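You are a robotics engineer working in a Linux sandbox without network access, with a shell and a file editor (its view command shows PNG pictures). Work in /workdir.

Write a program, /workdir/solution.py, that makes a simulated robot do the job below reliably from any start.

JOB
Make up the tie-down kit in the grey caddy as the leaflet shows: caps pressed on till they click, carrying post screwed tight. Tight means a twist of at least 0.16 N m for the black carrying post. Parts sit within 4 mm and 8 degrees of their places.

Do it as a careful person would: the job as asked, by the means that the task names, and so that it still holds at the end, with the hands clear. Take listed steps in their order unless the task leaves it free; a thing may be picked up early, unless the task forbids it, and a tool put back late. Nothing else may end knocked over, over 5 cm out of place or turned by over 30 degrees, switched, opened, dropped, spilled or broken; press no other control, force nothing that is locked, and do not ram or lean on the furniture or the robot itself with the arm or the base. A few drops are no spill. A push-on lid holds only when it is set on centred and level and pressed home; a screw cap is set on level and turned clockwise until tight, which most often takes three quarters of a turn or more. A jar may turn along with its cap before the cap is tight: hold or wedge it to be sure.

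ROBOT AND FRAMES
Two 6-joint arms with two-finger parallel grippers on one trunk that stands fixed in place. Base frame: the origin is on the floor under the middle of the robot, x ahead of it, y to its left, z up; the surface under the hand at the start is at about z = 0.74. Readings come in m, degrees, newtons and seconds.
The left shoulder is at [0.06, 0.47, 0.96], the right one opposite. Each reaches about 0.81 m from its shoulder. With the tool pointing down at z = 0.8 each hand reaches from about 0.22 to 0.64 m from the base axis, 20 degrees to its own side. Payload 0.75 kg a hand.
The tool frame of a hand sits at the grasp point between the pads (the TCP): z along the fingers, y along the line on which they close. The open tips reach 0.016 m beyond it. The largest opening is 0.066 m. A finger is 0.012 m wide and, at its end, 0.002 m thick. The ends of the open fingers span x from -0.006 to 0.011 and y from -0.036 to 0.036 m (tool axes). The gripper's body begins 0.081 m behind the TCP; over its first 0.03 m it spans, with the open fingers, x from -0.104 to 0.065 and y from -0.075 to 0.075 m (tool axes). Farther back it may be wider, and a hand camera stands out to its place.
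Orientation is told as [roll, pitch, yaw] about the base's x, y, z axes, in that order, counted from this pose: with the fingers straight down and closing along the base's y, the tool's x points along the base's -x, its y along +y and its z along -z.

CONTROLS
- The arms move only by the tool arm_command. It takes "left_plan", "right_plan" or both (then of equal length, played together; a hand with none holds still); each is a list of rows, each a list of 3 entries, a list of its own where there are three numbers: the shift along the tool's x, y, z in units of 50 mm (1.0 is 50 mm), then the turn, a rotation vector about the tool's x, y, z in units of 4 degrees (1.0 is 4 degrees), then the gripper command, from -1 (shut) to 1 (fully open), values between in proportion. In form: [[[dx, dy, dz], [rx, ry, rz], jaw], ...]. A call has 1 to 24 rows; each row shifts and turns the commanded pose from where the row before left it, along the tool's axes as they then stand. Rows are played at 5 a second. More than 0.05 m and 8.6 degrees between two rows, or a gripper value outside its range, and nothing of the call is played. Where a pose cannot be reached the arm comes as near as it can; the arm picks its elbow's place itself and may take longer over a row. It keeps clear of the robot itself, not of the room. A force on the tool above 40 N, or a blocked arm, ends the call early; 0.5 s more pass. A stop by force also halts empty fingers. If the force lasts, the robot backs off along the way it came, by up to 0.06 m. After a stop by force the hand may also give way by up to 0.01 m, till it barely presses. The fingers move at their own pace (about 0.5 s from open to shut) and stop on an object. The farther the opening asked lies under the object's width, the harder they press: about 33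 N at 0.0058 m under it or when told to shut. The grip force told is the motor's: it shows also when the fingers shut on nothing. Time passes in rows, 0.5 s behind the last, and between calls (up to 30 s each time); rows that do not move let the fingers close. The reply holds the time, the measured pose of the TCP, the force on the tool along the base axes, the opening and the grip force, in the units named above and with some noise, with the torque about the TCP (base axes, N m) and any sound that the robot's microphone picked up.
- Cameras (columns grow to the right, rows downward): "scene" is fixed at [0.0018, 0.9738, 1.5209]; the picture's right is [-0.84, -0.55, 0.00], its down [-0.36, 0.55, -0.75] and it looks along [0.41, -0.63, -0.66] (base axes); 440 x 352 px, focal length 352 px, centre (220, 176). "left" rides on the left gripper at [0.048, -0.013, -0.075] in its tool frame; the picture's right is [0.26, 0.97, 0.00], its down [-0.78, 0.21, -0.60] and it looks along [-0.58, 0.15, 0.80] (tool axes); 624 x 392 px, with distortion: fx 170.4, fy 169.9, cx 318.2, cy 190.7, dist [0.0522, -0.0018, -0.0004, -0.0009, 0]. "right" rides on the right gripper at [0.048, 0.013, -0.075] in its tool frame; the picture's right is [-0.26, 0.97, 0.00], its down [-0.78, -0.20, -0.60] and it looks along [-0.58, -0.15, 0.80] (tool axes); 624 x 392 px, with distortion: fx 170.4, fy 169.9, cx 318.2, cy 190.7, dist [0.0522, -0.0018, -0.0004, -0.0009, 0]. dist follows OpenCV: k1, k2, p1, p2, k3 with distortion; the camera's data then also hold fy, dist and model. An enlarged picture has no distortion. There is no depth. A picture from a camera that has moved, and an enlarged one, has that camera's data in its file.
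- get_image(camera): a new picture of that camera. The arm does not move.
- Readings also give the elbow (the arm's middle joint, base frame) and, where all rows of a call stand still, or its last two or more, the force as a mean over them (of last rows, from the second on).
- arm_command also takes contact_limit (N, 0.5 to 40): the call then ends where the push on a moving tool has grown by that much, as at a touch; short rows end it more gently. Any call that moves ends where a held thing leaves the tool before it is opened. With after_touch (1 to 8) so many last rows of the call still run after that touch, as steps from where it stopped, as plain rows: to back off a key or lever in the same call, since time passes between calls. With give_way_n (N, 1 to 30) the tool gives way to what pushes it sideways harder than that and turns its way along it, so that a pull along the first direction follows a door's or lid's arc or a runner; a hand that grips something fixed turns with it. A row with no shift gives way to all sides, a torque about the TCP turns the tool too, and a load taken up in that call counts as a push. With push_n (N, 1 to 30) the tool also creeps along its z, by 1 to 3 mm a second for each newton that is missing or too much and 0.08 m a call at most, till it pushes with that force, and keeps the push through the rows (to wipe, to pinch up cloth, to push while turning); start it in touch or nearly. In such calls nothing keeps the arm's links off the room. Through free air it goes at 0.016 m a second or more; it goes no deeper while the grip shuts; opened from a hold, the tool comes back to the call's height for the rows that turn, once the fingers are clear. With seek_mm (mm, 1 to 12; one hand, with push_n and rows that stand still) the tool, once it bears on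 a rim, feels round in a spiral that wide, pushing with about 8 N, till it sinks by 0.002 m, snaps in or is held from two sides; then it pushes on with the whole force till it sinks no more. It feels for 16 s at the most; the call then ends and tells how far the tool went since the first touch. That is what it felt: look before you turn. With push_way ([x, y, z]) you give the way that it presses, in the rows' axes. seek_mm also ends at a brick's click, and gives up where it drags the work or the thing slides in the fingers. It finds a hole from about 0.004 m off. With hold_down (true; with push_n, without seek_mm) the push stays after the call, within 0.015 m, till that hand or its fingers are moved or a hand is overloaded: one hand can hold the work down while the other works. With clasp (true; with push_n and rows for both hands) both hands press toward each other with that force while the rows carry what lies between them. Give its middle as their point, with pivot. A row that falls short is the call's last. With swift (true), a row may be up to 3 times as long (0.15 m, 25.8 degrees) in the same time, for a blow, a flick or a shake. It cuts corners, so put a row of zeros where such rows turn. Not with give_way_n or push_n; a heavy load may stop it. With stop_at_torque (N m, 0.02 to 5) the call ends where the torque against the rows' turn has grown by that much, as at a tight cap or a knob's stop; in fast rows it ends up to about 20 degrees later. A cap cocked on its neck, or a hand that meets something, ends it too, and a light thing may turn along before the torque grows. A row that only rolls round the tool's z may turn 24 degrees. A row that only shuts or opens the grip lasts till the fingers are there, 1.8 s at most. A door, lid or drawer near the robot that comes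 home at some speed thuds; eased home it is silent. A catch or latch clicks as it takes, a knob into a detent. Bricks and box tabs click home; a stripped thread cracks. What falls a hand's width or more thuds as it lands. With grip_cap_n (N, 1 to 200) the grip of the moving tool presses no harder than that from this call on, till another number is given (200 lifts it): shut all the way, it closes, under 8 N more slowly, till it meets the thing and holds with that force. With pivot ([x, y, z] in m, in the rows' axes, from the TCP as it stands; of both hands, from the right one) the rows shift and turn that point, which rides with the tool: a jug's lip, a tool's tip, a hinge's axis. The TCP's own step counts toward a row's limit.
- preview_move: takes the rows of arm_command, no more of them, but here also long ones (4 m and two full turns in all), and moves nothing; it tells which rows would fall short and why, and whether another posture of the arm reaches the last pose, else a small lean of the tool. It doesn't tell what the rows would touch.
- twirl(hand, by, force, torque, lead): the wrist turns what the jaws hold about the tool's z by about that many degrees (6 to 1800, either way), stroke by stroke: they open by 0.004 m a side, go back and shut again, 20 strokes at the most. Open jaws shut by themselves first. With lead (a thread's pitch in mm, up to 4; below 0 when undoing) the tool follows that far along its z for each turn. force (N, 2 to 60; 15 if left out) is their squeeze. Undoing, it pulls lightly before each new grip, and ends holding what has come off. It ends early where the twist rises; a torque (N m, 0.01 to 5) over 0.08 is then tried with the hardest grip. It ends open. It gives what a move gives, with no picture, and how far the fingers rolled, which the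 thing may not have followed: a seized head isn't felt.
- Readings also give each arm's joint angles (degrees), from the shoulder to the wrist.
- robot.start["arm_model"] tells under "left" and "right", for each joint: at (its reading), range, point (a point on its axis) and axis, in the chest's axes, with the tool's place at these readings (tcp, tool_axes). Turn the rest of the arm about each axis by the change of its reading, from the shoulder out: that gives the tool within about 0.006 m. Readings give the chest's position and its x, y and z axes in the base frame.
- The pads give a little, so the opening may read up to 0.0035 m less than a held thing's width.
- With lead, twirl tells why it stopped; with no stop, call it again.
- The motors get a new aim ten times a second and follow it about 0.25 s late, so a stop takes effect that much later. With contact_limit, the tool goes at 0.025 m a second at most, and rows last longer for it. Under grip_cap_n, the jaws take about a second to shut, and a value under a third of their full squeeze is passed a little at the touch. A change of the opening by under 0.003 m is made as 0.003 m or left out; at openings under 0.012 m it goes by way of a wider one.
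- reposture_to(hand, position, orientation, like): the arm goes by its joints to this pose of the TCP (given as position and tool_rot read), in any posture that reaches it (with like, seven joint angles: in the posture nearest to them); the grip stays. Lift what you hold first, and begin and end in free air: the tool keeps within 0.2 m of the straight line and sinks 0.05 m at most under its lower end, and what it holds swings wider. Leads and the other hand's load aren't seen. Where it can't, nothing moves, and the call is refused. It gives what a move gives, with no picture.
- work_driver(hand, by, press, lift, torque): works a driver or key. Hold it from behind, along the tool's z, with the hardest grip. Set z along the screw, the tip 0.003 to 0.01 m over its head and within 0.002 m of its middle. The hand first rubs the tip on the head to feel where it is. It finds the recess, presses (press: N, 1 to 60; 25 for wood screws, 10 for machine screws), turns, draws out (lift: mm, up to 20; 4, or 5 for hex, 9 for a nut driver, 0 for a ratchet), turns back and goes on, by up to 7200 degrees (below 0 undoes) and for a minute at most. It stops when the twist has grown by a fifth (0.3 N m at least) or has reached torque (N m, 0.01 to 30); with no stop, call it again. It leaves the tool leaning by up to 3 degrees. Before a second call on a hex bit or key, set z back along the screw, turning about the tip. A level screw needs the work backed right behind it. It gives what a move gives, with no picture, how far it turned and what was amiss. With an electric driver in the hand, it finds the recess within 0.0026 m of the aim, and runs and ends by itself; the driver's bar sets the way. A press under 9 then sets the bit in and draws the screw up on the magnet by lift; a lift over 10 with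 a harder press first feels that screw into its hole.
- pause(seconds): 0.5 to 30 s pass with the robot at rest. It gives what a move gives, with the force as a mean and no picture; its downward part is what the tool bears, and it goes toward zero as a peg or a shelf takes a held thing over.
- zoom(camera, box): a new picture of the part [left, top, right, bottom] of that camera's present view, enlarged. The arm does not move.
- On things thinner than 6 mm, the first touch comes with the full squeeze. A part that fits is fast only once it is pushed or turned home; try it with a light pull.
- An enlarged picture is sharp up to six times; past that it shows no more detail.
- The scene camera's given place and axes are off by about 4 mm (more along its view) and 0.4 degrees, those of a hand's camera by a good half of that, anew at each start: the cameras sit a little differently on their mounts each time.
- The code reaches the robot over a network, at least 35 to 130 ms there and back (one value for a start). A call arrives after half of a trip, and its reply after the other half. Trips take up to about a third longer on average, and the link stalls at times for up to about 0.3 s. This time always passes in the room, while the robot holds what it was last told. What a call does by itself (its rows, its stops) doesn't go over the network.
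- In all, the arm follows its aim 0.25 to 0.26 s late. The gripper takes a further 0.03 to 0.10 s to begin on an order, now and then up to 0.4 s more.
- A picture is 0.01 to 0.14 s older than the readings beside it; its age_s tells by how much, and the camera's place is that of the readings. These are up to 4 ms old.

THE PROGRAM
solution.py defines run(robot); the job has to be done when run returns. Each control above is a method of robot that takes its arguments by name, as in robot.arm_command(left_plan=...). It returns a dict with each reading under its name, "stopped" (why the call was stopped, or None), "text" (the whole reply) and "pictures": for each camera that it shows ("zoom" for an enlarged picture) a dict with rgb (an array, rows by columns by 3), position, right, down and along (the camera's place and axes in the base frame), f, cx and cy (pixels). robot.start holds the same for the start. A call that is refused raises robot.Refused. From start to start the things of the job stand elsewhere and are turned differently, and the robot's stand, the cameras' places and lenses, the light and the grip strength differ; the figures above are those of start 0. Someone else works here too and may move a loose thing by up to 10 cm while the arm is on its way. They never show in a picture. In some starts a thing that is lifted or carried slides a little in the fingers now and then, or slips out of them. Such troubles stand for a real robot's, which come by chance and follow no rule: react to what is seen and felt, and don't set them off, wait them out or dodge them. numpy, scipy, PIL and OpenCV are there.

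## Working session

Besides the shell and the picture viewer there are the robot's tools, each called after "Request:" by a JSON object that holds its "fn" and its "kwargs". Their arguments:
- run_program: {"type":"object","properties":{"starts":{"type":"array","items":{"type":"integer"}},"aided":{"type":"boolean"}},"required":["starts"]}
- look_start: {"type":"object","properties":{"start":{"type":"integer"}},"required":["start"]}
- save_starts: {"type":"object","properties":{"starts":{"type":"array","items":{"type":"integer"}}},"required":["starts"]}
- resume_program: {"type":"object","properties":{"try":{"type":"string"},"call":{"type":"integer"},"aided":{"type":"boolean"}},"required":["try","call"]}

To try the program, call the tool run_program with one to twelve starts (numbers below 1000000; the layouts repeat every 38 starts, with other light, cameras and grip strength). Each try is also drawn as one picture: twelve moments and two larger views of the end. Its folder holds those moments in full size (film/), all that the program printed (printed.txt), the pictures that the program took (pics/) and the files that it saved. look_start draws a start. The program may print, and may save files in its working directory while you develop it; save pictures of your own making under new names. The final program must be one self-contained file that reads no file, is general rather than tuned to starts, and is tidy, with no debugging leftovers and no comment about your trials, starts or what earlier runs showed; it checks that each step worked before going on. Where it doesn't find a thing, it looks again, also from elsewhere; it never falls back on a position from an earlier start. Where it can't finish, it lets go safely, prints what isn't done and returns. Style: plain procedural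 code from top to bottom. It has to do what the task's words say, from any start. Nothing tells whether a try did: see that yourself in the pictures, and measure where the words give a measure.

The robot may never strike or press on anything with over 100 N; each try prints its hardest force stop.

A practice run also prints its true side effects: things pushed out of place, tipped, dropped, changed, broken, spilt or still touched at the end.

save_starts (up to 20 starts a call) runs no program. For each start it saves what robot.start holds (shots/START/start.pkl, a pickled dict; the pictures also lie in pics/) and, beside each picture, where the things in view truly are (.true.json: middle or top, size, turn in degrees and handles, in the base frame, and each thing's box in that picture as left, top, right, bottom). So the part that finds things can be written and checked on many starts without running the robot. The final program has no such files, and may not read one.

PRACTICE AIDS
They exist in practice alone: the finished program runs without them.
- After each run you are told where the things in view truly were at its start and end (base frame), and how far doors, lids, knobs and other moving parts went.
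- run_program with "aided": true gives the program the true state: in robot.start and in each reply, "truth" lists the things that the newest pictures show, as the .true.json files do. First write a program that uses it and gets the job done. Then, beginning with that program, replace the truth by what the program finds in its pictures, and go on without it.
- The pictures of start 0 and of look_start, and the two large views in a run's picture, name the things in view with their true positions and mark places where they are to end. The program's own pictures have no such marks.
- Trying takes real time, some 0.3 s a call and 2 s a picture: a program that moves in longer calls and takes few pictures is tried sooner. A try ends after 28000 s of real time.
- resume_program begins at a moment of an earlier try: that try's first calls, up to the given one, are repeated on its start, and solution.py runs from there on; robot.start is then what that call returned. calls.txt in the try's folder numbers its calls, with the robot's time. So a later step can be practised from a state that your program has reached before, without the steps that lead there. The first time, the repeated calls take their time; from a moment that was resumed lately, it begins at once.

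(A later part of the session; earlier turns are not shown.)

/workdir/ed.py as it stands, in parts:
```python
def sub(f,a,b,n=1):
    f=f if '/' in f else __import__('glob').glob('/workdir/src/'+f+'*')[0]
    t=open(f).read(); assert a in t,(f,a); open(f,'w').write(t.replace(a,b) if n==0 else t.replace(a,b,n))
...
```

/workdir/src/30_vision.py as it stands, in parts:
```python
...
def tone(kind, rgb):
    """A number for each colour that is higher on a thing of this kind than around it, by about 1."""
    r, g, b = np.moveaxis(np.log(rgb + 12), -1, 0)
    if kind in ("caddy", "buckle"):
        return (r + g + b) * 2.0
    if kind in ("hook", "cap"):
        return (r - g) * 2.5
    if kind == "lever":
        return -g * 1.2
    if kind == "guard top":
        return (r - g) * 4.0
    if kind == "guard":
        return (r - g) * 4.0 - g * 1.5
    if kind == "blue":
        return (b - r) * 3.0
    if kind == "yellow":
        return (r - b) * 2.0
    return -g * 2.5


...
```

```bash
cd /workdir && cat src/75_take.py src/80_put.py src/90_run.py
```

```text
# ---------------------------------------------------------------- taking and setting down

def grip(hand, kind, pose, grasp):
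    """Shuts the fingers on a thing at a measured pose."""
    arm, goal = arms[hand], pose @ grasp["pose"]
    top = TABLE + RIM * MM if kind == "caddy" else apply(pose, POINTS[kind])[:, 2].max()
    over = top - apply(goal, TIP)[:, 2].min()
    move(hand, raised(goal, over + 12 * MM), wide_gap(grasp["width"]))
    align(hand, raised(goal, over + 3 * MM), 1.5 * MM)
    lower(hand, goal)
    stay(hand, 3, 0.0)
    if abs(arm["gap"] + 1 * MM - grasp["width"]) > grasp["play"] or arm["gap"] < 1 * MM:
        stay(hand, 2, wide_gap(grasp["width"]))
        raise Trouble(f"the grip missed the {kind}")
    held = inv(grasp["pose"] @ nudge(offset(goal, tool(hand)) * [1, 0, 1, 0, 1, 0]))
    arm["load"] = {"kind": kind, "held": held, "taken": held, "width": arm["gap"] + 1 * MM, "gap": arm["gap"]}


def take(part, seat):
    """Picks a part up for the next leg of its way. Returns the hand and where the leg ends, as plan does."""
    kind, looker = part["kind"], None
    for _ in range(5):
        cell["last seen"] = part["pose"]
        cost, hand, grasp, stop = plan(part, seat)
        if cost >= BLOCKED:
            break
        lookout = raised(part["pose"] @ grasp["pose"] @ shift(0, 0, -0.03), 0.018)
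        near = offset(tool(hand), lookout)
        if looker == hand and norm(near[:3]) < 0.025 and norm(near[3:]) < 25 * DEG:
            forget(part)
            grip(hand, kind, pose, grasp)
            move(hand, raised(pose @ grasp["pose"], 0.016), step=0.01)
            return hand, stop
        clear_way_for(hand)
        draw_heights()
        travel(hand, lookout, OPEN)
        stay(hand)
        looker, pose = hand, inspect(hand, part)
        if pose is None:
            break
    forget(part)
    cell["misses"].append((kind, centre(kind, part["pose"])))
    raise Trouble(f"no way to take the {kind} to its place" if cost >= BLOCKED else f"the {kind} isn't where it was")


def holding(hand):
    load = arms[hand]["load"]
    return bool(load) and arms[hand]["gap"] > max(load["gap"] - 4 * MM, load["gap"] / 2)


def load_pose(hand):
    return tool(hand) @ arms[hand]["load"]["held"]


def look_at_load(hand):
    """A picture of the held part, by which its pose in the fingers is refitted: it may have slid or swung there."""
    arm = arms[hand]
    load = arm["load"]
    stay(hand)
    if not holding(hand):
        raise Trouble(f"the {load['kind']} has left the fingers")
    pic = look(hand, centre(load["kind"], load_pose(hand)), 1.7)
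    kind = "lever" if load["kind"] == "buckle" else load["kind"]
    pinch, usual = inv(arm["mount"]) @ shift(*PINCH), inv(arm["mount"]) @ load["taken"]
    cover = hidden(pic, with_load=False)

    def refit(start, mm, degrees):
        sigma = np.r_[mm * MM, 0.7 * MM, mm * MM, 0.8 * DEG, degrees * DEG, 0.8 * DEG]
        T, found, _ = fit(pic, kind, start, screened(pic, kind, start), sigma, (8, 5, 3.5, 2.5, 2), inv(start) @ pinch)
        shown, due = (len(edges(pic, PATTERNS[kind], pose, cover)[0]) + 1 for pose in (T, usual))
        slid = offset(pinch, T @ inv(usual) @ pinch) * [1, 0, 1, 0, 1, 0]
        return found * min(1, 1.2 * shown / due) - norm(slid / spread(100, 200)), T, slid

    found, T, _ = refit(usual, 1.5, 0.5)
    if found < 0.75:
        poses = pinch @ spin(1, np.arange(-36, 37, 4) * DEG) @ inv(pinch) @ usual
        shifts = grid(1 * MM, (pinch[:3, 0], -8 * MM, 8 * MM), (pinch[:3, 2], -8 * MM, 14 * MM))
        starts = scan(pic, kind, poses, shifts, cover, 2.5)[:4] + [T]
        better, moved, slid = max((refit(start, 2, 2.5) for start in starts), key=lambda result: result[0])
        if better > max(found + 0.15, 0.45):
            T, load["taken"] = moved, shift(*PINCH) @ nudge(slid) @ shift(*-PINCH) @ load["taken"]
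    load["held"] = arm["mount"] @ T
    return pic


def aim_for(hand, pose):
    """The pose for the held part, turned as suits the arm if it is round, and the cost of holding it there."""
    load = arms[hand]["load"]
    poses = pose @ TURNS[load["kind"]]
    tools = poses @ inv(load["held"])
    cost = costs(hand, raised(tools, 3 * MM), easy_gap(load["width"]))
    best = (cost + 0.15 * np.abs(joints_for(hand, tools)[:, 5] - arms[hand]["q"][5])).argmin()
    return poses[best], cost[best]


def let_go(hand, rise):
    load = arms[hand]["load"]
    arms[hand]["load"] = None
    stay(hand, 3, easy_gap(load["width"]))
    move(hand, raised(tool(hand), rise), step=0.01)


def set_down(hand, stop):
    """Puts the held part on the table; returns it as a loose part."""
    load = arms[hand]["load"]
    kind = load["kind"]
    draw_heights()
    pose = aim_for(hand, stop)[0]
    travel(hand, raised(pose, 0.016) @ inv(load["held"]))
    look_at_load(hand)
    if leeway(joints_for(hand, pose @ inv(load["held"]))) < -2 * DEG:
        raise Trouble(f"the {kind} has swung in the fingers")
    move(hand, raised(pose, 0.012) @ inv(load["held"]))
    lower(hand, raised(pose, -1.5 * MM) @ inv(load["held"]))
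    cell["last seen"] = pose
    let_go(hand, 0.04)
    stray = lean_of(kind, pose) > TIPPING[kind] * DEG
    loose.append({"kind": kind, "pose": pose if stray else laid_flat(kind, pose), "score": 1.0, "stray": stray})
    return loose[-1]


def put_aside(hand):
    """Sets the held part down on the bare table, where that is easiest."""
    load = arms[hand]["load"]
    draw_heights()
    stop = best_stop(load["kind"], [(0.0, hand, {"pose": inv(load["held"]), "width": load["width"]})], tool(hand)[:3, 3])[3]
    if stop is None:
        raise Trouble(f"there is no room to set the {load['kind']} down")
    set_down(hand, stop)

# ---------------------------------------------------------------- putting parts in

ENTRY = {"buckle": 22, "hook": 28, "blue": 69.5, "yellow": 69.5, "cap": 69.5, "guard": 25.5, "post": 24.5}
FASTENED = ("cap", "post")
PROUD = {"cap": 5 * MM, "post": 7 * MM}
REACH = {"post": 0.575, "cap": 0.615}


def caddy_in(pic, things=()):
    """The caddy's pose as this hand finds it from here; None if it isn't about where it was."""
    for rough, mm, degrees in ((False, 1.5, 0.5), (True, 15, 4)):
        T, found, info = sight_caddy(pic, caddy_pose(), rough, things)
        if found > 0.55:
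            doubt_caddy(mm, degrees)
            if learn(pic, T, info):
                T = sight_caddy(pic, caddy_pose(), False, things)[0] if rough else T
                draw_heights()
                return camera(pic) @ T
    return None


def caddy_below(hand):
    """Measures both the held part and the caddy under it."""
    caddy = caddy_in(look_at_load(hand))
    if caddy is None:
        raise Trouble("the caddy isn't where it was")
    return caddy


def beyond_reach(caddy):
    """By how much a seat lies too far from the shoulders; caps and post need a hand that is about upright."""
    return max(min(norm((caddy @ seat)[:2, 3] - shoulder(hand)[:2]) for hand in HANDS) - REACH.get(kind, 0.7)
               for kind, seat in SEATS[len(seated):])


def in_the_way(caddy):
    """How many loose parts the caddy would touch at this pose."""
    return sum((np.abs(apply(inv(caddy) @ part["pose"], POINTS[part["kind"]])[:, :2]) < [0.175, 0.115]).all(1).any()
               for part in loose)


def draw_caddy_near(urgent):
    """Slides a caddy that stands too far off nearer by its wall; unless that is urgent, only where the way is free."""
    caddy = caddy_pose()
    if beyond_reach(caddy) <= 0:
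        return
    slides = [shift(*r * spin(2, a)[:3, 0]) for r in np.arange(0.015, 0.2, 0.01) for a in np.arange(90, 271, 10) * DEG]
    slides = [slide for slide in slides if beyond_reach(slide @ caddy) < -0.005]
    slide = min(slides, key=lambda slide: norm(slide[:2, 3]) + 0.03 * in_the_way(slide @ caddy))
    if in_the_way(slide @ caddy) and not urgent:
        return
    draw_heights()
    way = slide[:2, 3] / norm(slide[:2, 3])
    levers = np.array([(caddy @ grasp["pose"])[:2, 3] - caddy[:2, 3] for grasp in GRASPS["caddy"]])
    cost = grasp_costs("caddy", [caddy], wide_gap)[0, ..., 0] + 40 * np.abs(levers @ [-way[1], way[0]]) - 10 * levers @ way
    h, g = np.unravel_index(cost.argmin(), cost.shape)
    hand, grasp = HANDS[h], GRASPS["caddy"][g]
    clear_way_for(hand)
    travel(hand, raised(caddy @ grasp["pose"], 0.08), OPEN)
    stay(hand)
    seen = caddy_in(look(hand, caddy[:3, 3], 1.2))
    if seen is None or apart(seen, caddy) > 0.02:
        raise Trouble("the caddy isn't where it was")
    grip(hand, "caddy", seen, grasp)
    try:
        move(hand, slide @ tool(hand), step=0.006)
    finally:
        let_go(hand, 0.04)
    find_caddy(hand)


def misfit(kind, pose, seat):
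    """How far a part is from its seat: sideways, upward, and by what angle."""
    d = offset(seat, pose)
    lean = np.arccos(min(1, seat[:3, 2] @ pose[:3, 2]))
    return norm(d[:2]), d[2], lean if kind in ROUND + ("post",) else norm(d[3:])


def insert(hand, seat):
    """Lowers the held part onto its seat, by what the hand's camera shows. Returns with the part still held."""
    load = arms[hand]["load"]
    kind, caddy = load["kind"], caddy_pose()
    entry = ENTRY[kind] * MM - seat[2, 3]
    draw_heights()
    pose, cost = aim_for(hand, caddy @ seat)
    if cost >= BLOCKED:
        raise Trouble(f"the {kind} can't be brought to its seat as it is held")
    seat = inv(caddy) @ pose

    def over(height):
        along = np.cross(tool(hand)[:3, 1], [0, 0, 1])
        return shift(*probes[0] * MM * along[:2], height) @ caddy @ seat @ inv(load["held"])

    cell["heard"], probes = "", [0, -2.2, 2.2, 0]
    travel(hand, over(entry + 0.014))
    for _ in range(4):
        for _ in range(4):
            caddy = caddy_below(hand)
            if apart(tool(hand), over(0)) < 4 * MM:
                break
            move(hand, over(entry + 0.012))
        align(hand, over(entry + 0.003), 0.9 * MM)
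        lower(hand, over(1 * MM))
        if "snap" in cell["heard"]:
            return
        caddy = caddy_below(hand)
        aside, above, angle = misfit(kind, load_pose(hand), caddy @ seat)
        print(f"{kind}: {aside / MM:.1f} mm aside, {above / MM:.1f} mm above, {angle / DEG:.1f} degrees off its seat")
        if aside < 4.5 * MM and above < (entry - 3 * MM if kind in FASTENED else 5 * MM) and angle < 12 * DEG:
            return
        if apart(tool(hand), over(0)) < 1.3 * MM:
            probes.pop(0)
        move(hand, raised(tool(hand), entry + 0.012 - above), step=0.01)
    raise Trouble(f"the {kind} didn't go onto its seat")


def on_seat(hand, kind, seat, proud=0.0):
    """The pose of a part that has been let go, if it is on its seat or stands no more than proud above; else None."""
    stay(hand, 2, max(arms[hand]["asked"], 0.05))
    place = centre(kind, caddy_pose() @ seat)
    pic = look(hand, place, np.clip(norm(place - (tool(hand) @ arms[hand]["mount"])[:3, 3]) / 0.085, 1.7, 3))
    caddy = caddy_in(pic, [(kind, caddy_pose() @ seat)])
    if caddy is None:
        raise Trouble("the caddy isn't where it was")
    T = inv(camera(pic)) @ raised(caddy @ seat, proud / 2)
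    sigma = np.r_[2 * MM, 2 * MM, 2 * MM + proud / 3, 2 * DEG, 2 * DEG, 4 * DEG]
    T, found, _ = max((fit(pic, kind, start, screened(pic, kind, start), sigma, (10, 6, 4, 2.5, 2))
                       for start in T @ spin(2, np.array([0, 15, 30] if kind == "post" else [0]) * DEG)), key=lambda result: result[1])
    aside, above, angle = misfit(kind, camera(pic) @ T, caddy @ seat)
    print(f"   let go: found {found:.2f} {aside / MM:.1f} mm aside, {above / MM:.1f} mm above, {angle / DEG:.1f} degrees")
    if found > 0.45 and aside < 3.6 * MM and -5 * MM < above < 3.6 * MM + proud and angle < 7 * DEG + 10 * proud:
        return camera(pic) @ T
    return None


def click_on(hand, seat):
    """Presses a cap that sits loose on its spindle home, with the shut fingertips and the hand as upright as can be."""
    for _ in range(3):
        if "snap" in cell["heard"]:
            return
        cap = on_seat(hand, "cap", seat, PROUD["cap"])
        if cap is None:
            raise Trouble("the cap doesn't sit on its spindle")
        poses = cap @ TURNS["cap"][:, None] @ [grasp["pose"] for grasp in grasps(0, 0, 20, 16, (0,), 0, 0.0, range(0, 30, 4))]
        cost = costs(hand, raised(poses, 0.004), 0.0) + 30 * (1 + poses[..., 2, 2])
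        touch = poses.reshape(-1, 4, 4)[cost.argmin()]
        tips = apply(touch, TIP)
        touch = shift(*apply(cap, np.array([0, 0, 0.016])) - tips[tips[:, 2] < tips[:, 2].min() + 1.5 * MM].mean(0)) @ touch
        travel(hand, raised(touch, 0.02), 0.0)
        align(hand, raised(touch, 0.007), 1.5 * MM)
        lower(hand, touch)
        for force in (20, 30):
            if "snap" not in cell["heard"]:
                press(hand, force, 10, push_way=list(-tool(hand)[2, :3]))
                resync(hand)
        move(hand, raised(touch, 0.03), step=0.012)
    if "snap" not in cell["heard"]:
        raise Trouble("the cap didn't click")


def tighten(hand):
    """Turns on in small steps; returns whether the twist has come to about twice the 0.16 N m that count as tight."""
    twists = []
    while len(twists) < 20 and max(twists, default=0) < 0.42:
        press(hand, 8, 1, 1.5 * DEG)
        twists.append(arms[hand]["twist"])
    return twists[-1] >= 0.42 or np.mean(twists[-3:]) > 0.28


def screw_on(hand):
    """Turns the post that stands on its stud clockwise till it is tight, pressing down so that the caddy stays."""
    arm, place, tight = arms[hand], tool(hand)[:3, 3], False
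    for stroke in range(1, 12):
        while arm["q"][5] < 130 * DEG and not tight:
            free = press(hand, 8, min(24, int((140 - arm["q"][5] / DEG) / 3.5)), 3.5 * DEG, stop_at_torque=0.15)
            tight = (not free or arm["twist"] > 0.2) and tighten(hand)
        resync(hand)
        if tight:
            return
        stay(hand, 2, wide_gap(arm["load"]["width"]))
        roll(hand, -165 * DEG, 8 * DEG)
        move(hand, raised(shift(*place - tool(hand)[:3, 3]), -min(stroke * 1.1, 6) * MM) @ tool(hand))
        stay(hand, 3, 0.0)
        if not holding(hand):
            break
    raise Trouble("the post didn't get tight")


def grip_standing_post(hand, seat):
    """Takes hold again of a post that stands on its stud; returns the hand that holds it."""
    cost = grasp_costs("post", [caddy_pose() @ seat], wide_gap)[0, :, 0]
    h, t = np.unravel_index(cost.argmin(), cost.shape)
    hand, grasp = HANDS[h], dict(GRASPS["post"][0], pose=TURNS["post"][t] @ GRASPS["post"][0]["pose"])
    clear_way_for(hand)
    travel(hand, raised(caddy_pose() @ seat @ grasp["pose"], 0.05), OPEN)
    pose = on_seat(hand, "post", seat, PROUD["post"])
    if pose is None:
        raise Trouble("the post doesn't stand on its stud")
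    grip(hand, "post", shift(*pose[:3, 3] - (caddy_pose() @ seat)[:3, 3]) @ caddy_pose() @ seat, grasp)
    return hand

# ---------------------------------------------------------------- the job

def begin(robot):
    cell.clear()
    cell.update(robot=robot, heard="", misses=[], state=np.zeros(33), covariance=np.diag(np.r_[ERROR_SPREAD, ERROR_SPREAD, 0, 0, 0] ** 2))
    loose.clear()
    seated.clear()
    take_readings(robot.start)
    for n, hand in enumerate(HANDS):
        arm, lens = arms[hand], robot.start["pictures"][hand]
        mount = inv(forward(hand, arm["q"])) @ given_pose(lens)
        arm.update({"errors": cell["state"][15 * n:15 * n + 15], "lens": lens, "given mount": mount, "mount": mount.copy(),
                    "lag": np.zeros((2, 6)), "asked": OPEN, "load": None, "parked": False, "tips": []})
        resync(hand)
        move(hand, raised(tool(hand), max(0, 1.0 - tool(hand)[2, 3])))


def fetch(kind, seat):
    """Gets a part of this kind into a hand that can put it on the seat, a fallen one first; returns that hand."""
    if not any(part["kind"] == kind for part in loose):
        find_stray(survey(), kind, cell["last seen"])
    parts = [part for part in loose if part["kind"] == kind]
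    if not parts:
        raise Trouble(f"no {kind} is in sight")
    part = min(parts, key=lambda part: min(plan(part, seat)[0], BLOCKED) - 5 * part["score"] - 50 * part["stray"])
    for _ in range(7):
        hand, stop = take(part, seat)
        if stop is None:
            return hand
        part = set_down(hand, stop)
    raise Trouble(f"the {kind} didn't get near enough to its seat")


def bring(kind, seat, urgent):
    """Brings a part of this kind onto its seat; returns the hand, which still holds it."""
    hand = next((hand for hand in HANDS if holding(hand)), None)
    if not hand:
        draw_caddy_near(urgent or kind in FASTENED)
        hand = fetch(kind, seat)
    insert(hand, seat)
    return hand


def finish(hand, kind, seat):
    """Fastens a part that is on its seat where the leaflet asks for it, lets it go and checks that it sits well."""
    cell["last seen"] = caddy_pose() @ seat
    if kind == "post" and not holding(hand):
        hand = grip_standing_post(hand, seat)
    try:
        if kind == "post":
            screw_on(hand)
    finally:
        if arms[hand]["load"]:
            let_go(hand, 0.04)
    if kind == "cap":
        click_on(hand, seat)
    if on_seat(hand, kind, seat) is None:
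        raise Trouble(f"the {kind} doesn't sit on its seat")


def recover(kind, seat):
    """After a failed step, draws the hand up and looks what has changed. Returns the hand if the part is on its seat."""
    hand = min(HANDS, key=lambda hand: arms[hand]["parked"])
    arm, caddy = arms[hand], caddy_pose()
    resync(hand)
    if arm["load"]:
        cell["last seen"] = load_pose(hand)
    if not holding(hand):
        arm["load"] = None
        stay(hand, 2, min(OPEN, max(arm["asked"], arm["gap"] + 0.008)))
    move(hand, raised(tool(hand), np.clip(TABLE + 0.13 - tool(hand)[2, 3], 0.02, 0.08)), step=0.015)
    place = centre(kind, cell["last seen"])
    pics = look_near(hand, place)
    if sum(map(learn_from, pics)) > 1:
        find_caddy(hand)
    if arm["load"]:
        if norm(offset(caddy, caddy_pose()) / spread(10, 3)) < 1:
            put_aside(hand)
        return None
    if norm((place - centre(kind, caddy @ seat))[:2]) < 0.06:
        look_near(hand, centre(kind, caddy_pose() @ seat), 1)
        if on_seat(hand, kind, seat, PROUD.get(kind, 0.0)) is not None:
            return hand
    find_stray(pics, kind, cell["last seen"])
    note_parts(pics)
    return None


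def fit_in(kind, seat):
    """Does one step of the leaflet, trying again where it fails; returns whether it is done."""
    for attempt in range(12):
        try:
            hand = recover(kind, seat) if attempt else None
            finish(hand or bring(kind, seat, attempt > 1), kind, seat)
            seated.append((kind, seat))
            return True
        except (Trouble, cell["robot"].Refused) as trouble:
            print(trouble)
    return False


def run(robot):
    begin(robot)
    survey()
    cell["last seen"] = caddy_pose()
    for kind, seat in SEATS:
        if not fit_in(kind, seat):
            break
    for hand in HANDS:
        if holding(hand):
            put_aside(hand)
        park(hand)
```

```bash
cd /workdir && sed -n 158,200p src/50_see.py; cat x/log.py; cat build.py; ls; ls runs 2>/dev/null | tail -30
```

```text
    cell["state"][:], cell["covariance"] = x, P - gain @ S @ gain.T
    return True


def sight_caddy(pic, pose, rough, things=()):
    """Fits the caddy near a pose of the room; returns it in the camera's frame, the share found and the information."""
    view = inv(camera(pic))
    cover = hidden(pic, in_caddy(pose) + list(things))
    about_lens = shift(*inv(view @ pose)[:3, 3])
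    if not rough:
        sigma = np.r_[4 * MM, 4 * MM, 1.2 * MM, 0.35 * DEG, 0.35 * DEG, 1.5 * DEG]
        return fit(pic, "caddy", view @ pose, cover, sigma, (10, 6, 4, 2.5, 2), about_lens)
    poses = [view @ pose @ spin(2, turn * DEG) for turn in range(-8, 9, 2)]
    shifts = grid(1.5 * norm((view @ pose)[:3, 3]) / pic["f"], *[(view[:3, axis], -0.035, 0.035) for axis in (0, 1)])
    T = scan(pic, "caddy", poses, shifts, cover, 1.5)[0]
    return fit(pic, "caddy", T, cover, spread(20, 4), (12, 8, 6, 4, 2.5, 2))


def share_in_view(pic, caddy):
    return lifted(pic, hidden(pic) == 0, apply(caddy, CADDY_POINTS)[None]).mean()


def right_way_round(pic, T):
    """By how much the ribs and pegs fit a picture better with the caddy at T (camera frame) than turned about."""
    pattern = [], marks(1.5, RIBS_AND_PEGS)
    found = [fit(pic, "caddy", pose, hidden(pic), spread(1, 0.3), (3, 2), pattern=pattern)[1] for pose in (T, T @ spin(2, np.pi))]
    return found[0] - found[1]


def locate_caddy(pics):
    """Searches wide pictures for a patch of the caddy's size with mat round it, and fits the caddy there."""
    shown, bare = mat_votes(pics)
    filled = (shown - 2 * bare) / (shown + 0.2)
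    best = (-np.inf,)
    for yaw in cell["state"][32] + np.arange(-88, 92, 4) * DEG:
        spots = np.abs((np.indices((111, 111)).transpose(1, 2, 0) - 55) * GRID @ spin(2, yaw)[:2, :2])
        beyond = (spots - [0.162, 0.102]).max(2)
        inside, rim = (beyond < 0) & (beyond > -0.04), (beyond > 0.006) & (beyond < 0.03)
        scores = cv2.filter2D(filled, -1, (inside / inside.sum() - rim / rim.sum()).astype(np.float32),
                              borderType=cv2.BORDER_CONSTANT)
        best = max(best, (scores.max(), *PLACES.reshape(-1, 2)[scores.argmax()], yaw))
    _, x, y, yaw = best
    pose = flat(x, y, TABLE, yaw)

# ======================== development harness
import pickle, traceback, builtins, time as _time
np.set_printoptions(precision=1, suppress=True, linewidth=200)
_L = dict(calls=[], fits=[], lag=[], n=0, npic=0, t=0, truth=[], out=[])
def print(*a):
    _L['out'].append('#%d %.0fs ' % (_L['n'], _L['t']) + ' '.join(map(str, a)))
class _Rec:
    def __init__(s, r): s.r = r; s.start = r.start; s.Refused = r.Refused
    def __getattr__(s, name):
        def f(**k):
            r = getattr(s.r, name)(**k); _L['n'] += 1; _L['t'] = r.get('t', _L['t'])
            if name != 'zoom': _L['last'] = r
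            if 'truth' in r: _L['truth'] = r['truth']
            for p in r['pictures'].values(): p['call'] = _L['n']; p['truth'] = r.get('truth')
            _L['calls'].append((name, k, dict(r, pictures={c: {a: b for a, b in p.items() if a != 'rgb'} for c, p in r['pictures'].items()})))
            extra = [x for x in r if not x.startswith(('left', 'right', 'chest')) and x not in ('t', 'text', 'stopped', 'pictures', 'truth')]
            extra = [x for x in extra if x != 'stops so far']
            if name not in ('zoom', 'preview_move') and (extra or r['stopped']): 'force on the tool changed' in str(r['stopped']) and not r.get('heard') or print('   !', name, {x[:60]: str(r[x])[:150] for x in extra if x != 'stops so far'} or '', r['stopped'] if not extra else '')
            return r
        return f
_fit = fit
def fit(pic, kind, T, cover, sigma, *a, **k):
    res = _fit(pic, kind, T, cover, sigma, *a, **k)
    shape = k.get('pattern') or PATTERNS[kind]
    _L['fits'].append(dict(call=pic.get('call'), kind=kind, T0=T, T=res[0], found=float(res[1]), info=res[2], hand=pic['hand'], q=pic['q'], gap=pic['gap'], C=camera(pic),
                           mount=arms[pic['hand']]['mount'], u=edges(pic, shape, res[0], cover)[1].astype(np.float32), truth=pic.get('truth'), by=traceback.extract_stack(limit=2)[0].name, sigma=sigma, args=a, cover=cv2.imencode('.png', cover)[1]))
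    return res
_follow = follow
def follow(hand, path, *a, **k):
    q0 = arms[hand]['q']; r = _follow(hand, path, *a, **k)
    _L['lag'].append(dict(h=hand, call=_L['n'], q0=q0, before=path[-2] if len(path) > 1 else q0, goal=path[-1], q=arms[hand]['q'], aim=arms[hand]['aim'], F=_L['last'][hand + '_force'], opt=k, load=bool(arms[hand]['load']), by=traceback.extract_stack(limit=3)[0].name))
    return r
_plan = plan
def plan(part, seat):
    r = _plan(part, seat)
    if traceback.extract_stack(limit=2)[0].name == 'take' and r[2]:
        G = part['pose'] @ r[2]['pose']
        print('  plan', part['kind'], centre(part['kind'], part['pose']) / MM, 'STRAY' * bool(part['stray']), 'cost %.1f' % r[0], r[1], 'w%d' % round(r[2]['width'] / MM), 'tilt %.0f' % (np.arccos(-G[2, 2] * .9999) / DEG), 'stop', None if r[3] is None else r[3][:2, 3] / MM)
    return r
_survey = survey
def survey():
    r = _survey()
    print('survey', cell['state'][30:] / [MM, MM, DEG], ' '.join('%s(%.0f,%.0f|%.2f)' % (p['kind'], *centre(p['kind'], p['pose'])[:2] / MM, p['score']) for p in sorted(loose, key=lambda p: p['kind'])))
    cv2.imwrite('map%d.png' % _L['n'], (cell['bare'] * 120 + cell['table'] * 100).astype(np.uint8))
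    for h in HANDS: print('  ', h, arms[h]['errors'] / np.r_[MM, MM, MM, [DEG] * 6, spread(1, 1)], (arms[h]['mount'] - arms[h]['given mount'])[:3, 3] / MM)
    return r
_ta = tumbled_at
def tumbled_at(pics, place, kind, before):
    s, P = _ta(pics, place, kind, before); c = centre(kind, P)
    tr = [(t['centre'], t['yaw'], t['tilt']) for p in pics[:1] for t in p.get('truth') or [] if kind in t['name'] and norm(np.array(t['centre']) - c) < .04]
    print('  stray?', kind, '%.2f' % s, c / MM, 'lean %.0f' % (np.arccos(P[2, 2] * .9999) / DEG), 'in' if over_caddy(c) else 'out', tr[:1])
    return s, P
_lal = look_at_load
def look_at_load(hand, *a):
    h0 = arms[hand]['load']['held']; n = len(_L['fits']); pic = _lal(hand, *a); P = shift(*PINCH)
    d = offset(P, arms[hand]['load']['held'] @ inv(h0) @ P) / spread(1, 1); f = [round(x['found'], 2) for x in _L['fits'][n:]]
    _L.setdefault('held', []).append((_L['n'], arms[hand]['load']['kind'], d, f))
    if norm(d[:3]) > 2.5 or norm(d[3:]) > 4 or max(f) < .5: print('   held moved', d, f)
    return pic
import copy
_look = look
def look(hand, point=None, zoom=1.0):
    pic = _look(hand, point, zoom); a = arms[hand]
    _L.setdefault('pics', {})[_L['n']] = copy.deepcopy(dict(hand=hand, q=pic['q'], gap=pic['gap'], load=pic['load'], mount=a['mount'], mat=a.get('mat'), state=cell['state'], cov=cell['covariance'].astype(np.float32), point=point, zoom=zoom,
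        seated=seated, loose=loose, last=cell.get('last seen'), by=[f.name for f in traceback.extract_stack(limit=4)[:3]], part=_L.get('part')))
    return pic
_inspect = inspect
def inspect(hand, part):
    _L['part'] = copy.deepcopy(part); r = _inspect(hand, part); _L['part'] = None; return r
_run = run
def run(robot):
    t0 = _time.time(); robot = _Rec(robot)
    try: globals().get('trial', _run)(robot)
    except Exception: print(traceback.format_exc())
    _L.update(final=_L['truth'], nseated=len(seated), caddy=caddy_pose(), bare=cell.get('bare'), table=cell.get('table'))
    open('out.txt', 'w').write('\n'.join(_L['out']))
    pickle.dump(_L, open('L.pkl', 'wb'))
    builtins.print('seated', len(seated), 'real s', round(_time.time() - t0), _L['out'][-1][-100:].replace('\n', ' '))
#!/usr/bin/env python3
"""build.py [extra.py ...]: solution.py = src/*.py (+ extras for development)"""
import glob,sys
t='\n'.join(open(f).read().rstrip('\n')+'\n' for f in sorted(glob.glob('/workdir/src/*.py'))+sys.argv[1:])
open('/workdir/solution.py','w').write(t); compile(t,'solution.py','exec'); print(len(t.splitlines()),'lines')
G.json
acc.py
acc2.py
an_err.py
an_err2.py
ba.pkl
ba2.py
ba_caddy.py
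ba_parts.py
build.py
cl.py
cr.py
dev.py
drops.py
dump.py
e7
e8
e9
ed.py
err.pkl
exlib.py
kin.py
lagfit.py
lay.py
lay2.py
lg.py
lg.sh
mont.py
mv.py
off.py
pics
plot.py
pr.py
runs
shots
solution.py
src
src_bak1
src_bak2
start0
t1.py
t10.py
t11.py
t12.py
t13.py
t2.py
t3.py
t4.py
t5.py
t6.py
t7.py
t8.py
t9.py
t_b.py
t_g.py
t_h.py
t_post.py
t_reach.py
tile.py
tr.py
v
vis0.py
vl.py
x
012_start3
012_start7
013_start0
013_start21
013_start7
014_start0
014_start7
015_start0
016_start0
017_start0
018_start0
018_start12
018_start15
018_start21
018_start25
018_start29
019_start14
019_start15
019_start3
019_start7
020_start14
020_start3
021_start0
021_start1
021_start12
021_start17
021_start21
021_start25
021_start29
021_start37
```

```bash
cd /workdir && cat ed.py tr.py lg.py cl.py off.py cr.py; nproc; free -g
```

```text
def sub(f,a,b,n=1):
    f=f if '/' in f else __import__('glob').glob('/workdir/src/'+f+'*')[0]
    t=open(f).read(); assert a in t,(f,a); open(f,'w').write(t.replace(a,b) if n==0 else t.replace(a,b,n))
def func(f,name,new):
    import re
    f=f if '/' in f else __import__('glob').glob('/workdir/src/'+f+'*')[0]
    t=open(f).read(); m=re.search(r'^def %s\(.*?(?=^\S|\Z)'%name,t,re.S|re.M) ; 
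    m=re.search(r'^def %s\(.*?\n(?=\n\n\S|\Z)'%name,t,re.S|re.M); assert m,name
    open(f,'w').write(t[:m.start()]+new.strip('\n')+'\n'+t[m.end():] if new else t[:m.start()]+t[m.end()+2:])
# tr.py RUN...: only the troubles
import sys,re,subprocess
for run in sys.argv[1:]:
    items=subprocess.run(['python3','lg.py',run,'-q'],capture_output=True,text=True).stdout.strip().split(' | ')
    out=[]
    for s in items:
        m=re.match(r'\d+ (\w+): (\S+)a (\S+)z (\S+)d',s)
        if m and float(m[2])<2.5 and float(m[3])<(8 if m[1]=='post' else 4) and float(m[4])<4 or re.match(r"\d+ ! \{'heard': 'snap'\}|\d+ survey|.*torque grew",s): continue
        m=re.match(r'\d+ ok\? (\S+) (\S+)a (\S+)z (\S+)d',s)
        if m and float(m[1])>.55 and float(m[2])<2.6 and abs(float(m[3]))<3 and float(m[4])<5: continue
        out.append(s[:90])
    print(run,' | '.join(out),'\n')
# lg.py run [from [to]] [-p]: compact log
import sys,re
a=[x for x in sys.argv[1:] if x[0]!='-']; lo=int(a[1]) if len(a)>1 else 0; hi=int(a[2]) if len(a)>2 else 99999
out=[]; n=0
for l in open(f'/workdir/runs/{a[0]}/out.txt'):
    m=re.match(r'#(\d+) (\d+)s (.*)',l)
    if not m: out.append(l.rstrip()[:150]); continue
    n=int(m[1]); s=m[3].strip()
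    if not lo<=n<=hi or re.match(r'(left|right) \[|dropped|held moved|! \{.heard.: .(snap|thud)',s) and '-h' not in sys.argv: continue
    if s.startswith('survey'): s=s[:30] if '-s' not in sys.argv else s
    if s.startswith('plan') and '-p' not in sys.argv and ('STRAY' not in s or '-q' in sys.argv): continue
    m2=re.match(r'stray\? \w+ (\S+)',s)
    if m2 and float(m2[1])<.45: continue
    m2=re.match(r'let go: found (\S+)',s)
    if m2 and float(m2[1])<.3: continue
    for x,y in ((' mm aside,','a'),(' mm above,','z'),(r' degrees.*','d'),('; the commanded pose.*',''),(r'\(the readings.*',''),('arm_command ',''),(' stop None',''),(r'(\d\d)\.\d?',r'\1'),(r'\[ +','['),(' +',' '),('let go: found','ok?'),(r"^the ",''),(r'\(\[0\.','(['),(r', 0\.',' '),(r'(\d)\.0,',r'\1,')):
        s=re.sub(x,y,s)
    out.append(f'{n} {s}'[:400 if '-s' in sys.argv else 110])
print(' | '.join(out))
# cl.py run from to : the calls
import sys,pickle,numpy as np
np.set_printoptions(precision=1,suppress=True,linewidth=200)
L=pickle.load(open(f'/workdir/runs/{sys.argv[1]}/L.pkl','rb'))
for c in range(int(sys.argv[2]),min(int(sys.argv[3]),len(L['calls']))+1):
    n,k,r=L['calls'][c-1]
    if n=='zoom': print(c,'zoom',k['camera']); continue
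    h=k.get('hand') or ('left' if 'left_plan' in k else 'right')
    print(c,'%.0fs'%r['t'],n[:7],h[0],len(k.get(h+'_plan',[])),{a:np.round(b,2) for a,b in k.items() if not a.endswith('plan') and a not in('hand','like','position','orientation')} or '',np.array(r[h+'_position'])*1000,'F',r[h+'_force'],'Tz',r[h+'_ft_torque'][2],'gap %.1f'%(r[h+'_finger_gap']*1000),r[h+'_gripper_force'],(r['stopped'] or '')[:70])
exec(open('/workdir/vl.py').read().split("if __name__")[0])
import copy,functools,time
loadL=functools.lru_cache(3)(loadL)
NAME={'hook':'hook','blue strap':'blue','yellow':'yellow','cap':'cap','guard':'guard','buckle':'buckle','post':'post','caddy':'caddy'}
def restore(run,call,image=True):
    L=loadL(run); call=min(L['pics'],key=lambda c:abs(c-call)); P=copy.deepcopy(L['pics'][call]); h=P['hand']
    if 'given mount' not in arms['left']: setup(0)
    cell.update(state=P['state'],covariance=P['cov'].astype(float),bare=L['bare'].copy(),table=L['table'],heard='',misses=[])
    for k,hh in enumerate(HANDS):
        last=[p for p in L['pics'].values() if p['hand']==hh][-1]
        arms[hh].update(errors=cell['state'][15*k:15*k+15],mat=last['mat'],mount=last['mount'],load=None)
    arms[h].update(q=P['q'],gap=P['gap'],load=P['load']); loose[:]=P['loose']; seated[:]=P['seated']
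    if not image: return P
    p=picof(run,L,call); p.update(hand=h,q=P['q'],gap=P['gap'],load=P['load'],P=P,call=call)
    return p
def truths(p):
    return [([v for k,v in NAME.items() if k in t['name']][0],np.array(t['centre']),t['yaw'],t['tilt']) for t in (p.get('truth') or []) if any(k in t['name'] for k in NAME)]
def calls_by(run,name): return [c for c,P in loadL(run)['pics'].items() if name in P['by']]
# cr.py run:call ... : crops round the point looked at
exec(open('off.py').read())
ims=[]; R=int(os.environ.get('R',120))
for a in sys.argv[1:]:
    run,c=a.split(':'); p=restore(run,int(c)); P=p['P']; us=[]
    X=P['point'] if P['point'] is not None else P['last'][:3,3]
    u=np.clip(pixels(p,apply(inv(camera(p)),np.array(X))).astype(int),[R,R],[624-R,388-R])
    for k in dict.fromkeys(f['kind'] for f in loadL(run)['fits'] if f['call']==p['call']):
        us.append(max([f for f in loadL(run)['fits'] if f['call']==p['call'] and f['kind']==k],key=lambda f:f['found'])['u'][::2])
    if P['part'] and not us: us=[edges(p,(SOLIDS[P['part']['kind']],marks(1)),inv(camera(p))@P['part']['pose'],blank(p))[1][::2]]
    im=draw(p,[] if os.environ.get('RAW') else us)[u[1]-R:u[1]+R,u[0]-R:u[0]+R].copy(); cv2.putText(im,f"{run[9:]}:{p['call']} {P['by'][-1][:8]}",(3,14),0,.45,(0,255,255),1); ims.append(im)
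tile(ims,1500//(2*R))
2
               total        used        free      shared  buff/cache   available
Mem:               3           0           3           0           0           3
Swap:              0           0           0
```

```bash
cd /workdir && cp -r src src_bak3 && python3 - <<'E'
from ed import *
sub('30',"return (r - g) * 4.0 - g * 1.5","return (r - g) * 12.0 - g * 3.0")
E
python3 tr.py 021_start0 021_start12 021_start25 021_start21 021_start17 021_start29
```

```text
021_start0 159 ok? 0.80 3.2a -1.1z 0.4d | 206 caddy isn't where it was | 287 buckle: 4.3a 14z 0.7d | 297 buckle: 1.8a 0.7z 8.3d | 572 cap: 0.7a 10z 0.3d | 582 cap: 2.3a 11z 0.3d | 592 cap: 0.7a 10z 0.4d | 602 cap: 3.6a 11z 0.6d | 603 cap didn't go onto its seat | 673 guard: 3.4a 19z 0.9d | 683 guard: 1.9a 19z 0.5d | 691 guard: 3.0a 19z 0.9d | 699 guard: 1.5a 19z 0.9d | 700 guard didn't go onto its seat | 739 guard: 3.4a 19z 0.6d | 749 guard: 2.5a 1.1z 3.2d | 753 ok? 0.70 3.6a 0.4z 4.9d | 753 guard doesn't sit on its seat | 835 guard: 4.8a 16z 3.1d | 846 ok? 0.45 0.3a -0.8z 2.3d | 846 guard doesn't sit on its seat | 863 ok? 0.41 0.9a -1.5z 5.2d | 863 stray? guard 0.70 [376 127 770] lean 1 in [([378 13 77] 0, 0)] | 863 stray? guard 0.45 [374 93 769 ] lean 15 out [([378 13 77] 0, 0)] | 874 grip missed the guard | 891 ok? 0.41 1.5a -0.9z 1.6d | 891 stray? guard 0.63 [371 130 770] lean 1 in [([375 13 77], -2, 0)] | 891 stray? guard 0.48 [367 93 763] lean 15 out [([375 13 77], -2, 0)] | 900 grip missed the guard | 917 ok? 0.41 1.4a -0.7z 1.8d | 917 stray? guard 0.64 [369 129 770] lean 1 in [([373 13 77], -2, 0)] | 917 stray? guard 0.47 [367 94 779] lean 15 out [([373 13 77], -2, 0)] | 955 ok? 0.43 0.8a -0.7z 1.3d | 955 guard doesn't sit on its seat | 972 ok? 0.43 1.7a -0.8z 1.7d | 972 stray? guard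 0.68 [372 127 770] lean 1 in [([375 129 77], -1, 0)] | 1009 ok? 0.46 1.0a -1.3z 1.3d | 1039 ! {'stopped in row 1 (right hand)': 'the force on the tool passed its limit at 48 N  | 1040 right arm was stopped in row 1 (right hand): the force on the tool passed its limit a | 1052 stray? post 0.67 [320 -2.6 758] lean 90 out [] 

021_start12 94 buckle isn't where it was | 106 stray? buckle 0.86 [315 -77 754] lean 30 out [([316, -0.08 747], -62, 0)] | 161 ok? 0.88 3.0a -2.8z 1.4d | 533 cap: 0.9a 5.7z 0.6d | 640 guard: 3.7a 13z 1.7d | 674 guard: 4.0a 7.0z 0.9d | 689 guard: 4.9a 15z 2.4d | 708 post isn't where it was | 720 stray? post 0.72 [419 -204 758] lean 90 out [] 

021_start25 126 caddy isn't where it was | 162 buckle: 6.3a 12z 1.5d | 243 ok? 0.85 2.6a -0.4z 0.6d | 347 hook: 1.1a 4.5z 1.1d | 383 hook: 4.6a 12z 1.8d | 397 hook: 2.1a 10z 1.4d | 411 hook: 4.5a 12z 1.7d | 580 ok? 0.84 0.4a 3.2z 0.6d | 611 cap didn't click | 641 ok? 0.82 0.5a 3.5z 0.3d | 651 ok? 0.84 0.6a 3.0z 0.3d | 660 cap didn't click | 690 ok? 0.75 0.7a 3.2z 0.8d | 700 ok? 0.78 0.6a 3.1z 0.6d | 708 cap didn't click | 727 ok? 0.83 0.5a 3.1z 0.3d | 739 ok? 0.79 0.6a 3.3z 0.5d | 787 guard: 7.4a 16z 2.0d | 802 guard: 4.9a 16z 1.1d | 816 guard: 2.7a 0.6z 2.1d 

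021_start21 147 buckle: 2.2a 0.1z 7.1d | 151 ok? 0.70 2.6a -0.3z 4.3d | 160 grip missed the buckle | 172 stray? buckle 0.81 [329 -190 754] lean 30 out [([329, -0.194 747], -116, 0)] | 172 stray? buckle 0.67 [451 -59 770] lean 45 out [] | 172 stray? buckle 0.76 [553 -18 758] lean 45 in [] | 268 buckle can't be brought to its seat as it is held | 305 buckle: 2.7a 3.5z 0.7d | 385 caddy isn't where it was | 424 caddy isn't where it was | 459 caddy isn't where it was | 511 grip missed the hook | 523 stray? hook 0.87 [641 -321 743] lean 1 out [([641, -0.327 744], -61, 0)] | 560 hook: 1.4a 6.4z 7.8d | 757 ok? 0.91 0.7a 3.6z 0.3d | 789 guard isn't where it was | 802 stray? guard 0.73 [338 338 762] lean 1 out [([342 333 762], 95, 0)] | 844 ok? 0.49 0.5a 0.3z 1.3d | 892 ok? 0.55 0.5a -0.5z 1.6d 

021_start17 288 hook: 1.1a 4.6z 1.1d | 349 hook: 0.5a 10z 12d | 364 hook: 47a 21z 8.0d | 386 hook: 48a 23z 8.4d | 408 hook: 43a 22z 7.5d | 409 hook didn't go onto its seat | 452 hook: 0.7a 13z 7.8d | 463 hook: 4.0a 8.6z 7.2d | 476 hook: 1.9a 19z 3.7d | 571 hook: 2.1a 5.3z 1.1d | 580 hook: 1.1a 5.1z 0.9d | 590 hook: 1.0a 5.2z 0.9d | 600 hook: 3.9a 6.6z 9.8d | 601 hook didn't go onto its seat | 753 ok? 0.88 0.5a 3.8z 0.5d | 781 ok? 0.91 0.3a 3.1z 0.2d 

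021_start29 129 buckle: 4.4a 6.0z 11d | 143 buckle: 3.1a 6.6z 3.8d | 158 buckle: 7.2a 18z 2.6d | 172 buckle: 5.7a 5.6z 1.3d | 173 buckle didn't go onto its seat | 293 buckle: 0.8a -0.1z 6.1d | 528 ok? 0.88 0.4a 3.2z 0.2d | 552 cap: 3.5a 3.2z 0.4d | 556 ok? 0.86 0.1a 3.1z 0.6d | 588 ok? 0.84 2.6a -0.8z 3.2d | 626 guard: 3.3a -1.2z 0.7d | 630 ok? 0.51 0.6a 0.7z 1.8d | 630 no way to take the guard to its place | 643 stray? guard 0.83 [764 575 761 ] lean 90 out [([789 599 762], 24, 0)] | 643 stray? guard 0.46 [818 726 755] lean 90 out [] | 652 grip missed the guard | 664 stray? guard 0.78 [765 575 761 ] lean 90 out [([789 599 762], 24, 0)] | 672 grip missed the guard | 684 stray? guard 0.79 [762 574 761 ] lean 90 out [([789 599 762], 24, 0)] | 692 grip missed the guard | 704 stray? guard 0.80 [764 575 761 ] lean 90 out [([789 599 762], 24, 0)] | 704 stray? guard 0.54 [811 725 761 ] lean 90 out [] | 712 grip missed the guard | 724 stray? guard 0.79 [763 574 761 ] lean 90 out [([789 599 762], 24, 0)] | 732 grip missed the guard | 744 stray? guard 0.78 [765 576 761 ] lean 90 out [([789 599 762], 24, 0)] | 753 grip missed the guard | 765 stray? guard 0.80 [764 575 761 ] lean 90 out [([789 599 762], 24, 0)] | 774 grip missed the guard | 786 stray? guard 0.78 [765 575 761 ] lean 90 out [([789 599 762], 24, 0)] | 794 grip missed the guard | 806 stray? guard 0.78 [766 575 761 ] lean 90 out [([789 599 762], 24, 0)] | 806 stray? guard 0.53 [810 724 761 ] lean 90 out [] | 814 grip missed the guard | 826 stray? guard 0.79 [764 575 761 ] lean 90 out [([789 599 762], 24, 0)] | 835 grip missed the guard | 847 stray? guard 0.78 [765 576 761 ] lean 90 out [([789 599 762], 24, 0)] | 855 grip missed the guard 
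```

```bash
cd /workdir && python3 lg.py 021_start0 1005 1100 -p; python3 cl.py 021_start0 1018 1042; echo; python3 lg.py 021_start12 695 760 -p; echo; python3 lg.py 021_start37 0 2000 -p -q | tr '|' '\n' | grep -n -i post | head -20
```

```text
1005 guard: 1.4a 1.2z 1.0d | 1009 ok? 0.46 1.0a -1.3z 1.3d | 1009 plan post [368 2.1 758] cost 9.1 left w40 tilt 15 stop [298 44] | 1012 plan post [364 1.6 758 ] cost 9.0 left w40 tilt 15 stop [298 44] | 1027 plan post [324 0. 758] cost 6.0 right w40 tilt 45 stop [268 52] | 1033 plan post [325 -0.1 758 ] cost 6.0 right w40 tilt 45 stop [268 52] | 1039 ! {'stopped in row 1 (right hand)': 'the force on the tool passed its limit at 48 N  | 1040 right arm was stopped in row 1 (right hand): the force on the tool passed its limit at 48 N  | 1052 stray? post 0.67 [320 -2.6 758] lean 90 out [] | 1052 plan post [320 -2.6 758] cost 6.1 right w40 tilt 45 stop [268 52] | 1055 plan post [319 -0.6 758 ] cost 6.0 right w40 tilt 45 stop [268 52] | 1071 plan post [268 52 791] cost 0.0 left w40 tilt 1 | 1075 plan post [269 52 791 ] cost 0.0 left w40 tilt 1 | 1090 post: 0.4a 4.1z 0.0d
1018 1650s arm_com l 3  [406.6 -11.1 773.7] F [-4.4, 5.0, 1.0] Tz -0.01 gap 38.6 33.2 
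1019 1651s arm_com l 4  [406.6  -8.5 789.9] F [5.3, -7.6, -3.6] Tz -0.05 gap 38.6 33.2 
1020 1654s arm_com l 9  [348.6 -32.3 785.8] F [3.6, -3.3, -3.3] Tz -0.01 gap 38.6 33.0 
1021 1654s arm_com l 1  [348.5 -32.4 786. ] F [2.4, -4.2, -3.6] Tz 0.04 gap 38.6 33.0 
1022 zoom left
1023 1656s arm_com l 2  [347.7 -32.8 781.8] F [4.2, -7.2, -2.1] Tz -0.01 gap 38.6 33.0 
1024 1658s arm_com l 5 {'contact_limit': np.int64(12)} [346.8 -33.7 772.8] F [-2.2, 3.8, 7.9] Tz 0.02 gap 38.6 33.1 
1025 1660s arm_com l 3 {'contact_limit': np.int64(12)} [347.3 -34.1 773.1] F [-4.9, 6.6, 5.2] Tz -0.01 gap 38.6 33.3 
1026 1661s arm_com l 3  [347.4 -34.1 773.1] F [-0.5, 0.8, 0.1] Tz 0.0 gap 44.5 0.0 
1027 1663s arm_com l 7  [348.7 -31.7 812.7] F [-0.3, 0.3, -3.1] Tz -0.05 gap 44.5 0.0 
1028 1669s arm_com l 24  [ 310.   448.9 1029.3] F [3.5, -1.2, -0.3] Tz -0.02 gap 44.5 0.1 
1029 1670s arm_com l 1  [ 309.9  453.9 1030.3] F [4.3, -0.8, 0.8] Tz 0.01 gap 44.5 0.0 
1030 1676s arm_com r 24  [361.8 -55.8 822. ] F [0.4, 0.1, 2.0] Tz 0.13 gap 66.0 0.0 
1031 1677s arm_com r 2  [360.5 -56.8 800. ] F [-1.5, 0.6, 1.8] Tz 0.09 gap 66.0 0.1 
1032 1678s arm_com r 1  [361.2 -56.7 799.5] F [-0.6, 0.1, 1.2] Tz 0.08 gap 66.0 0.0 
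1033 zoom right
1034 1681s arm_com r 7  [333.6 -56.8 785.8] F [3.1, 3.1, -4.2] Tz 0.14 gap 52.0 0.0 
1035 1682s arm_com r 5  [331.9 -59.1 777.2] F [-2.4, -1.1, 2.8] Tz -0.02 gap 52.0 0.1 
1036 1684s arm_com r 4  [336.7 -56.7 774.7] F [-1.9, -3.2, 16.9] Tz -0.08 gap 53.1 4.1 
1037 1685s arm_com r 5  [335.9 -56.3 774. ] F [1.3, -2.4, 19.5] Tz -0.09 gap 53.4 4.9 
1038 1688s arm_com r 7 {'contact_limit': np.int64(12)} [338.9 -54.1 773.2] F [0.8, -3.7, 24.0] Tz -0.04 gap 54.0 6.3 
1039 1689s arm_com r 3  [340.5 -48.1 782.3] F [1.1, 0.5, 0.9] Tz 0.11 gap 25.6 0.3 stopped in row 1 (right hand): the force on the tool passed its limit 
1040 1690s repostu r 0  [340.5 -48.2 782. ] F [-1.0, -0.9, 3.6] Tz -0.03 gap 25.7 0.6 
1041 1690s repostu r 0  [340.5 -48.2 781.9] F [0.1, -0.6, 5.4] Tz -0.01 gap 25.9 0.4 
1042 1691s arm_com r 2  [338.9 -50.9 778.8] F [-0.5, -1.1, 9.2] Tz -0.17 gap 34.7 2.9 

700 guard: 2.1a 3.2z 3.1d | 704 ok? 0.64 1.1a -0.4z 0.9d | 704 plan post [421 -206 758] cost 6.9 right w40 tilt 30 stop [324 0.] | 708 post isn't where it was | 720 stray? post 0.72 [419 -204 758] lean 90 out [] | 720 plan post [419 -202 758] cost 6.9 right w40 tilt 30 stop [324 0.] | 723 plan post [418 -202 758 ] cost 6.8 right w40 tilt 30 stop [324 0.] | 738 plan post [324 0. 791] cost 0.0 left w40 tilt 1 | 743 plan post [322 0.6 791 ] cost 0.0 left w40 tilt 1 | 758 post: 0.8a 3.8z 0.3d

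191: 1698 plan post [306 -97 758] cost 8.6 right w40 tilt 1 stop [298 44] 
192: 1702 plan post [310 -71 758 ] cost 8.6 right w40 tilt 1 stop [298 44] 
193: 1705 plan post [309 -71 758 ] cost 8.6 right w40 tilt 1 stop [298 44] 
194: 1720 plan post [324 0. 758] cost 6.0 right w40 tilt 45 stop [348 44] 
195: 1724 plan post [331 -5.3 758 ] cost 6.0 right w40 tilt 45 stop [348 44] 
196: 1732 grip missed the post 
197: 1753 stray? post 0.59 [344 15 758] lean 90 out [] 
198: 1753 plan post [347 19 758] cost 6.1 right w40 tilt 45 stop [400 76] 
199: 1756 plan post [342 9.4 758 ] cost 6.0 right w40 tilt 45 stop [400 76] 
201: 1766 grip missed the post 
203: 1827 no post is in sight 
205: 1889 no post is in sight 
207: 1951 no post is in sight
```

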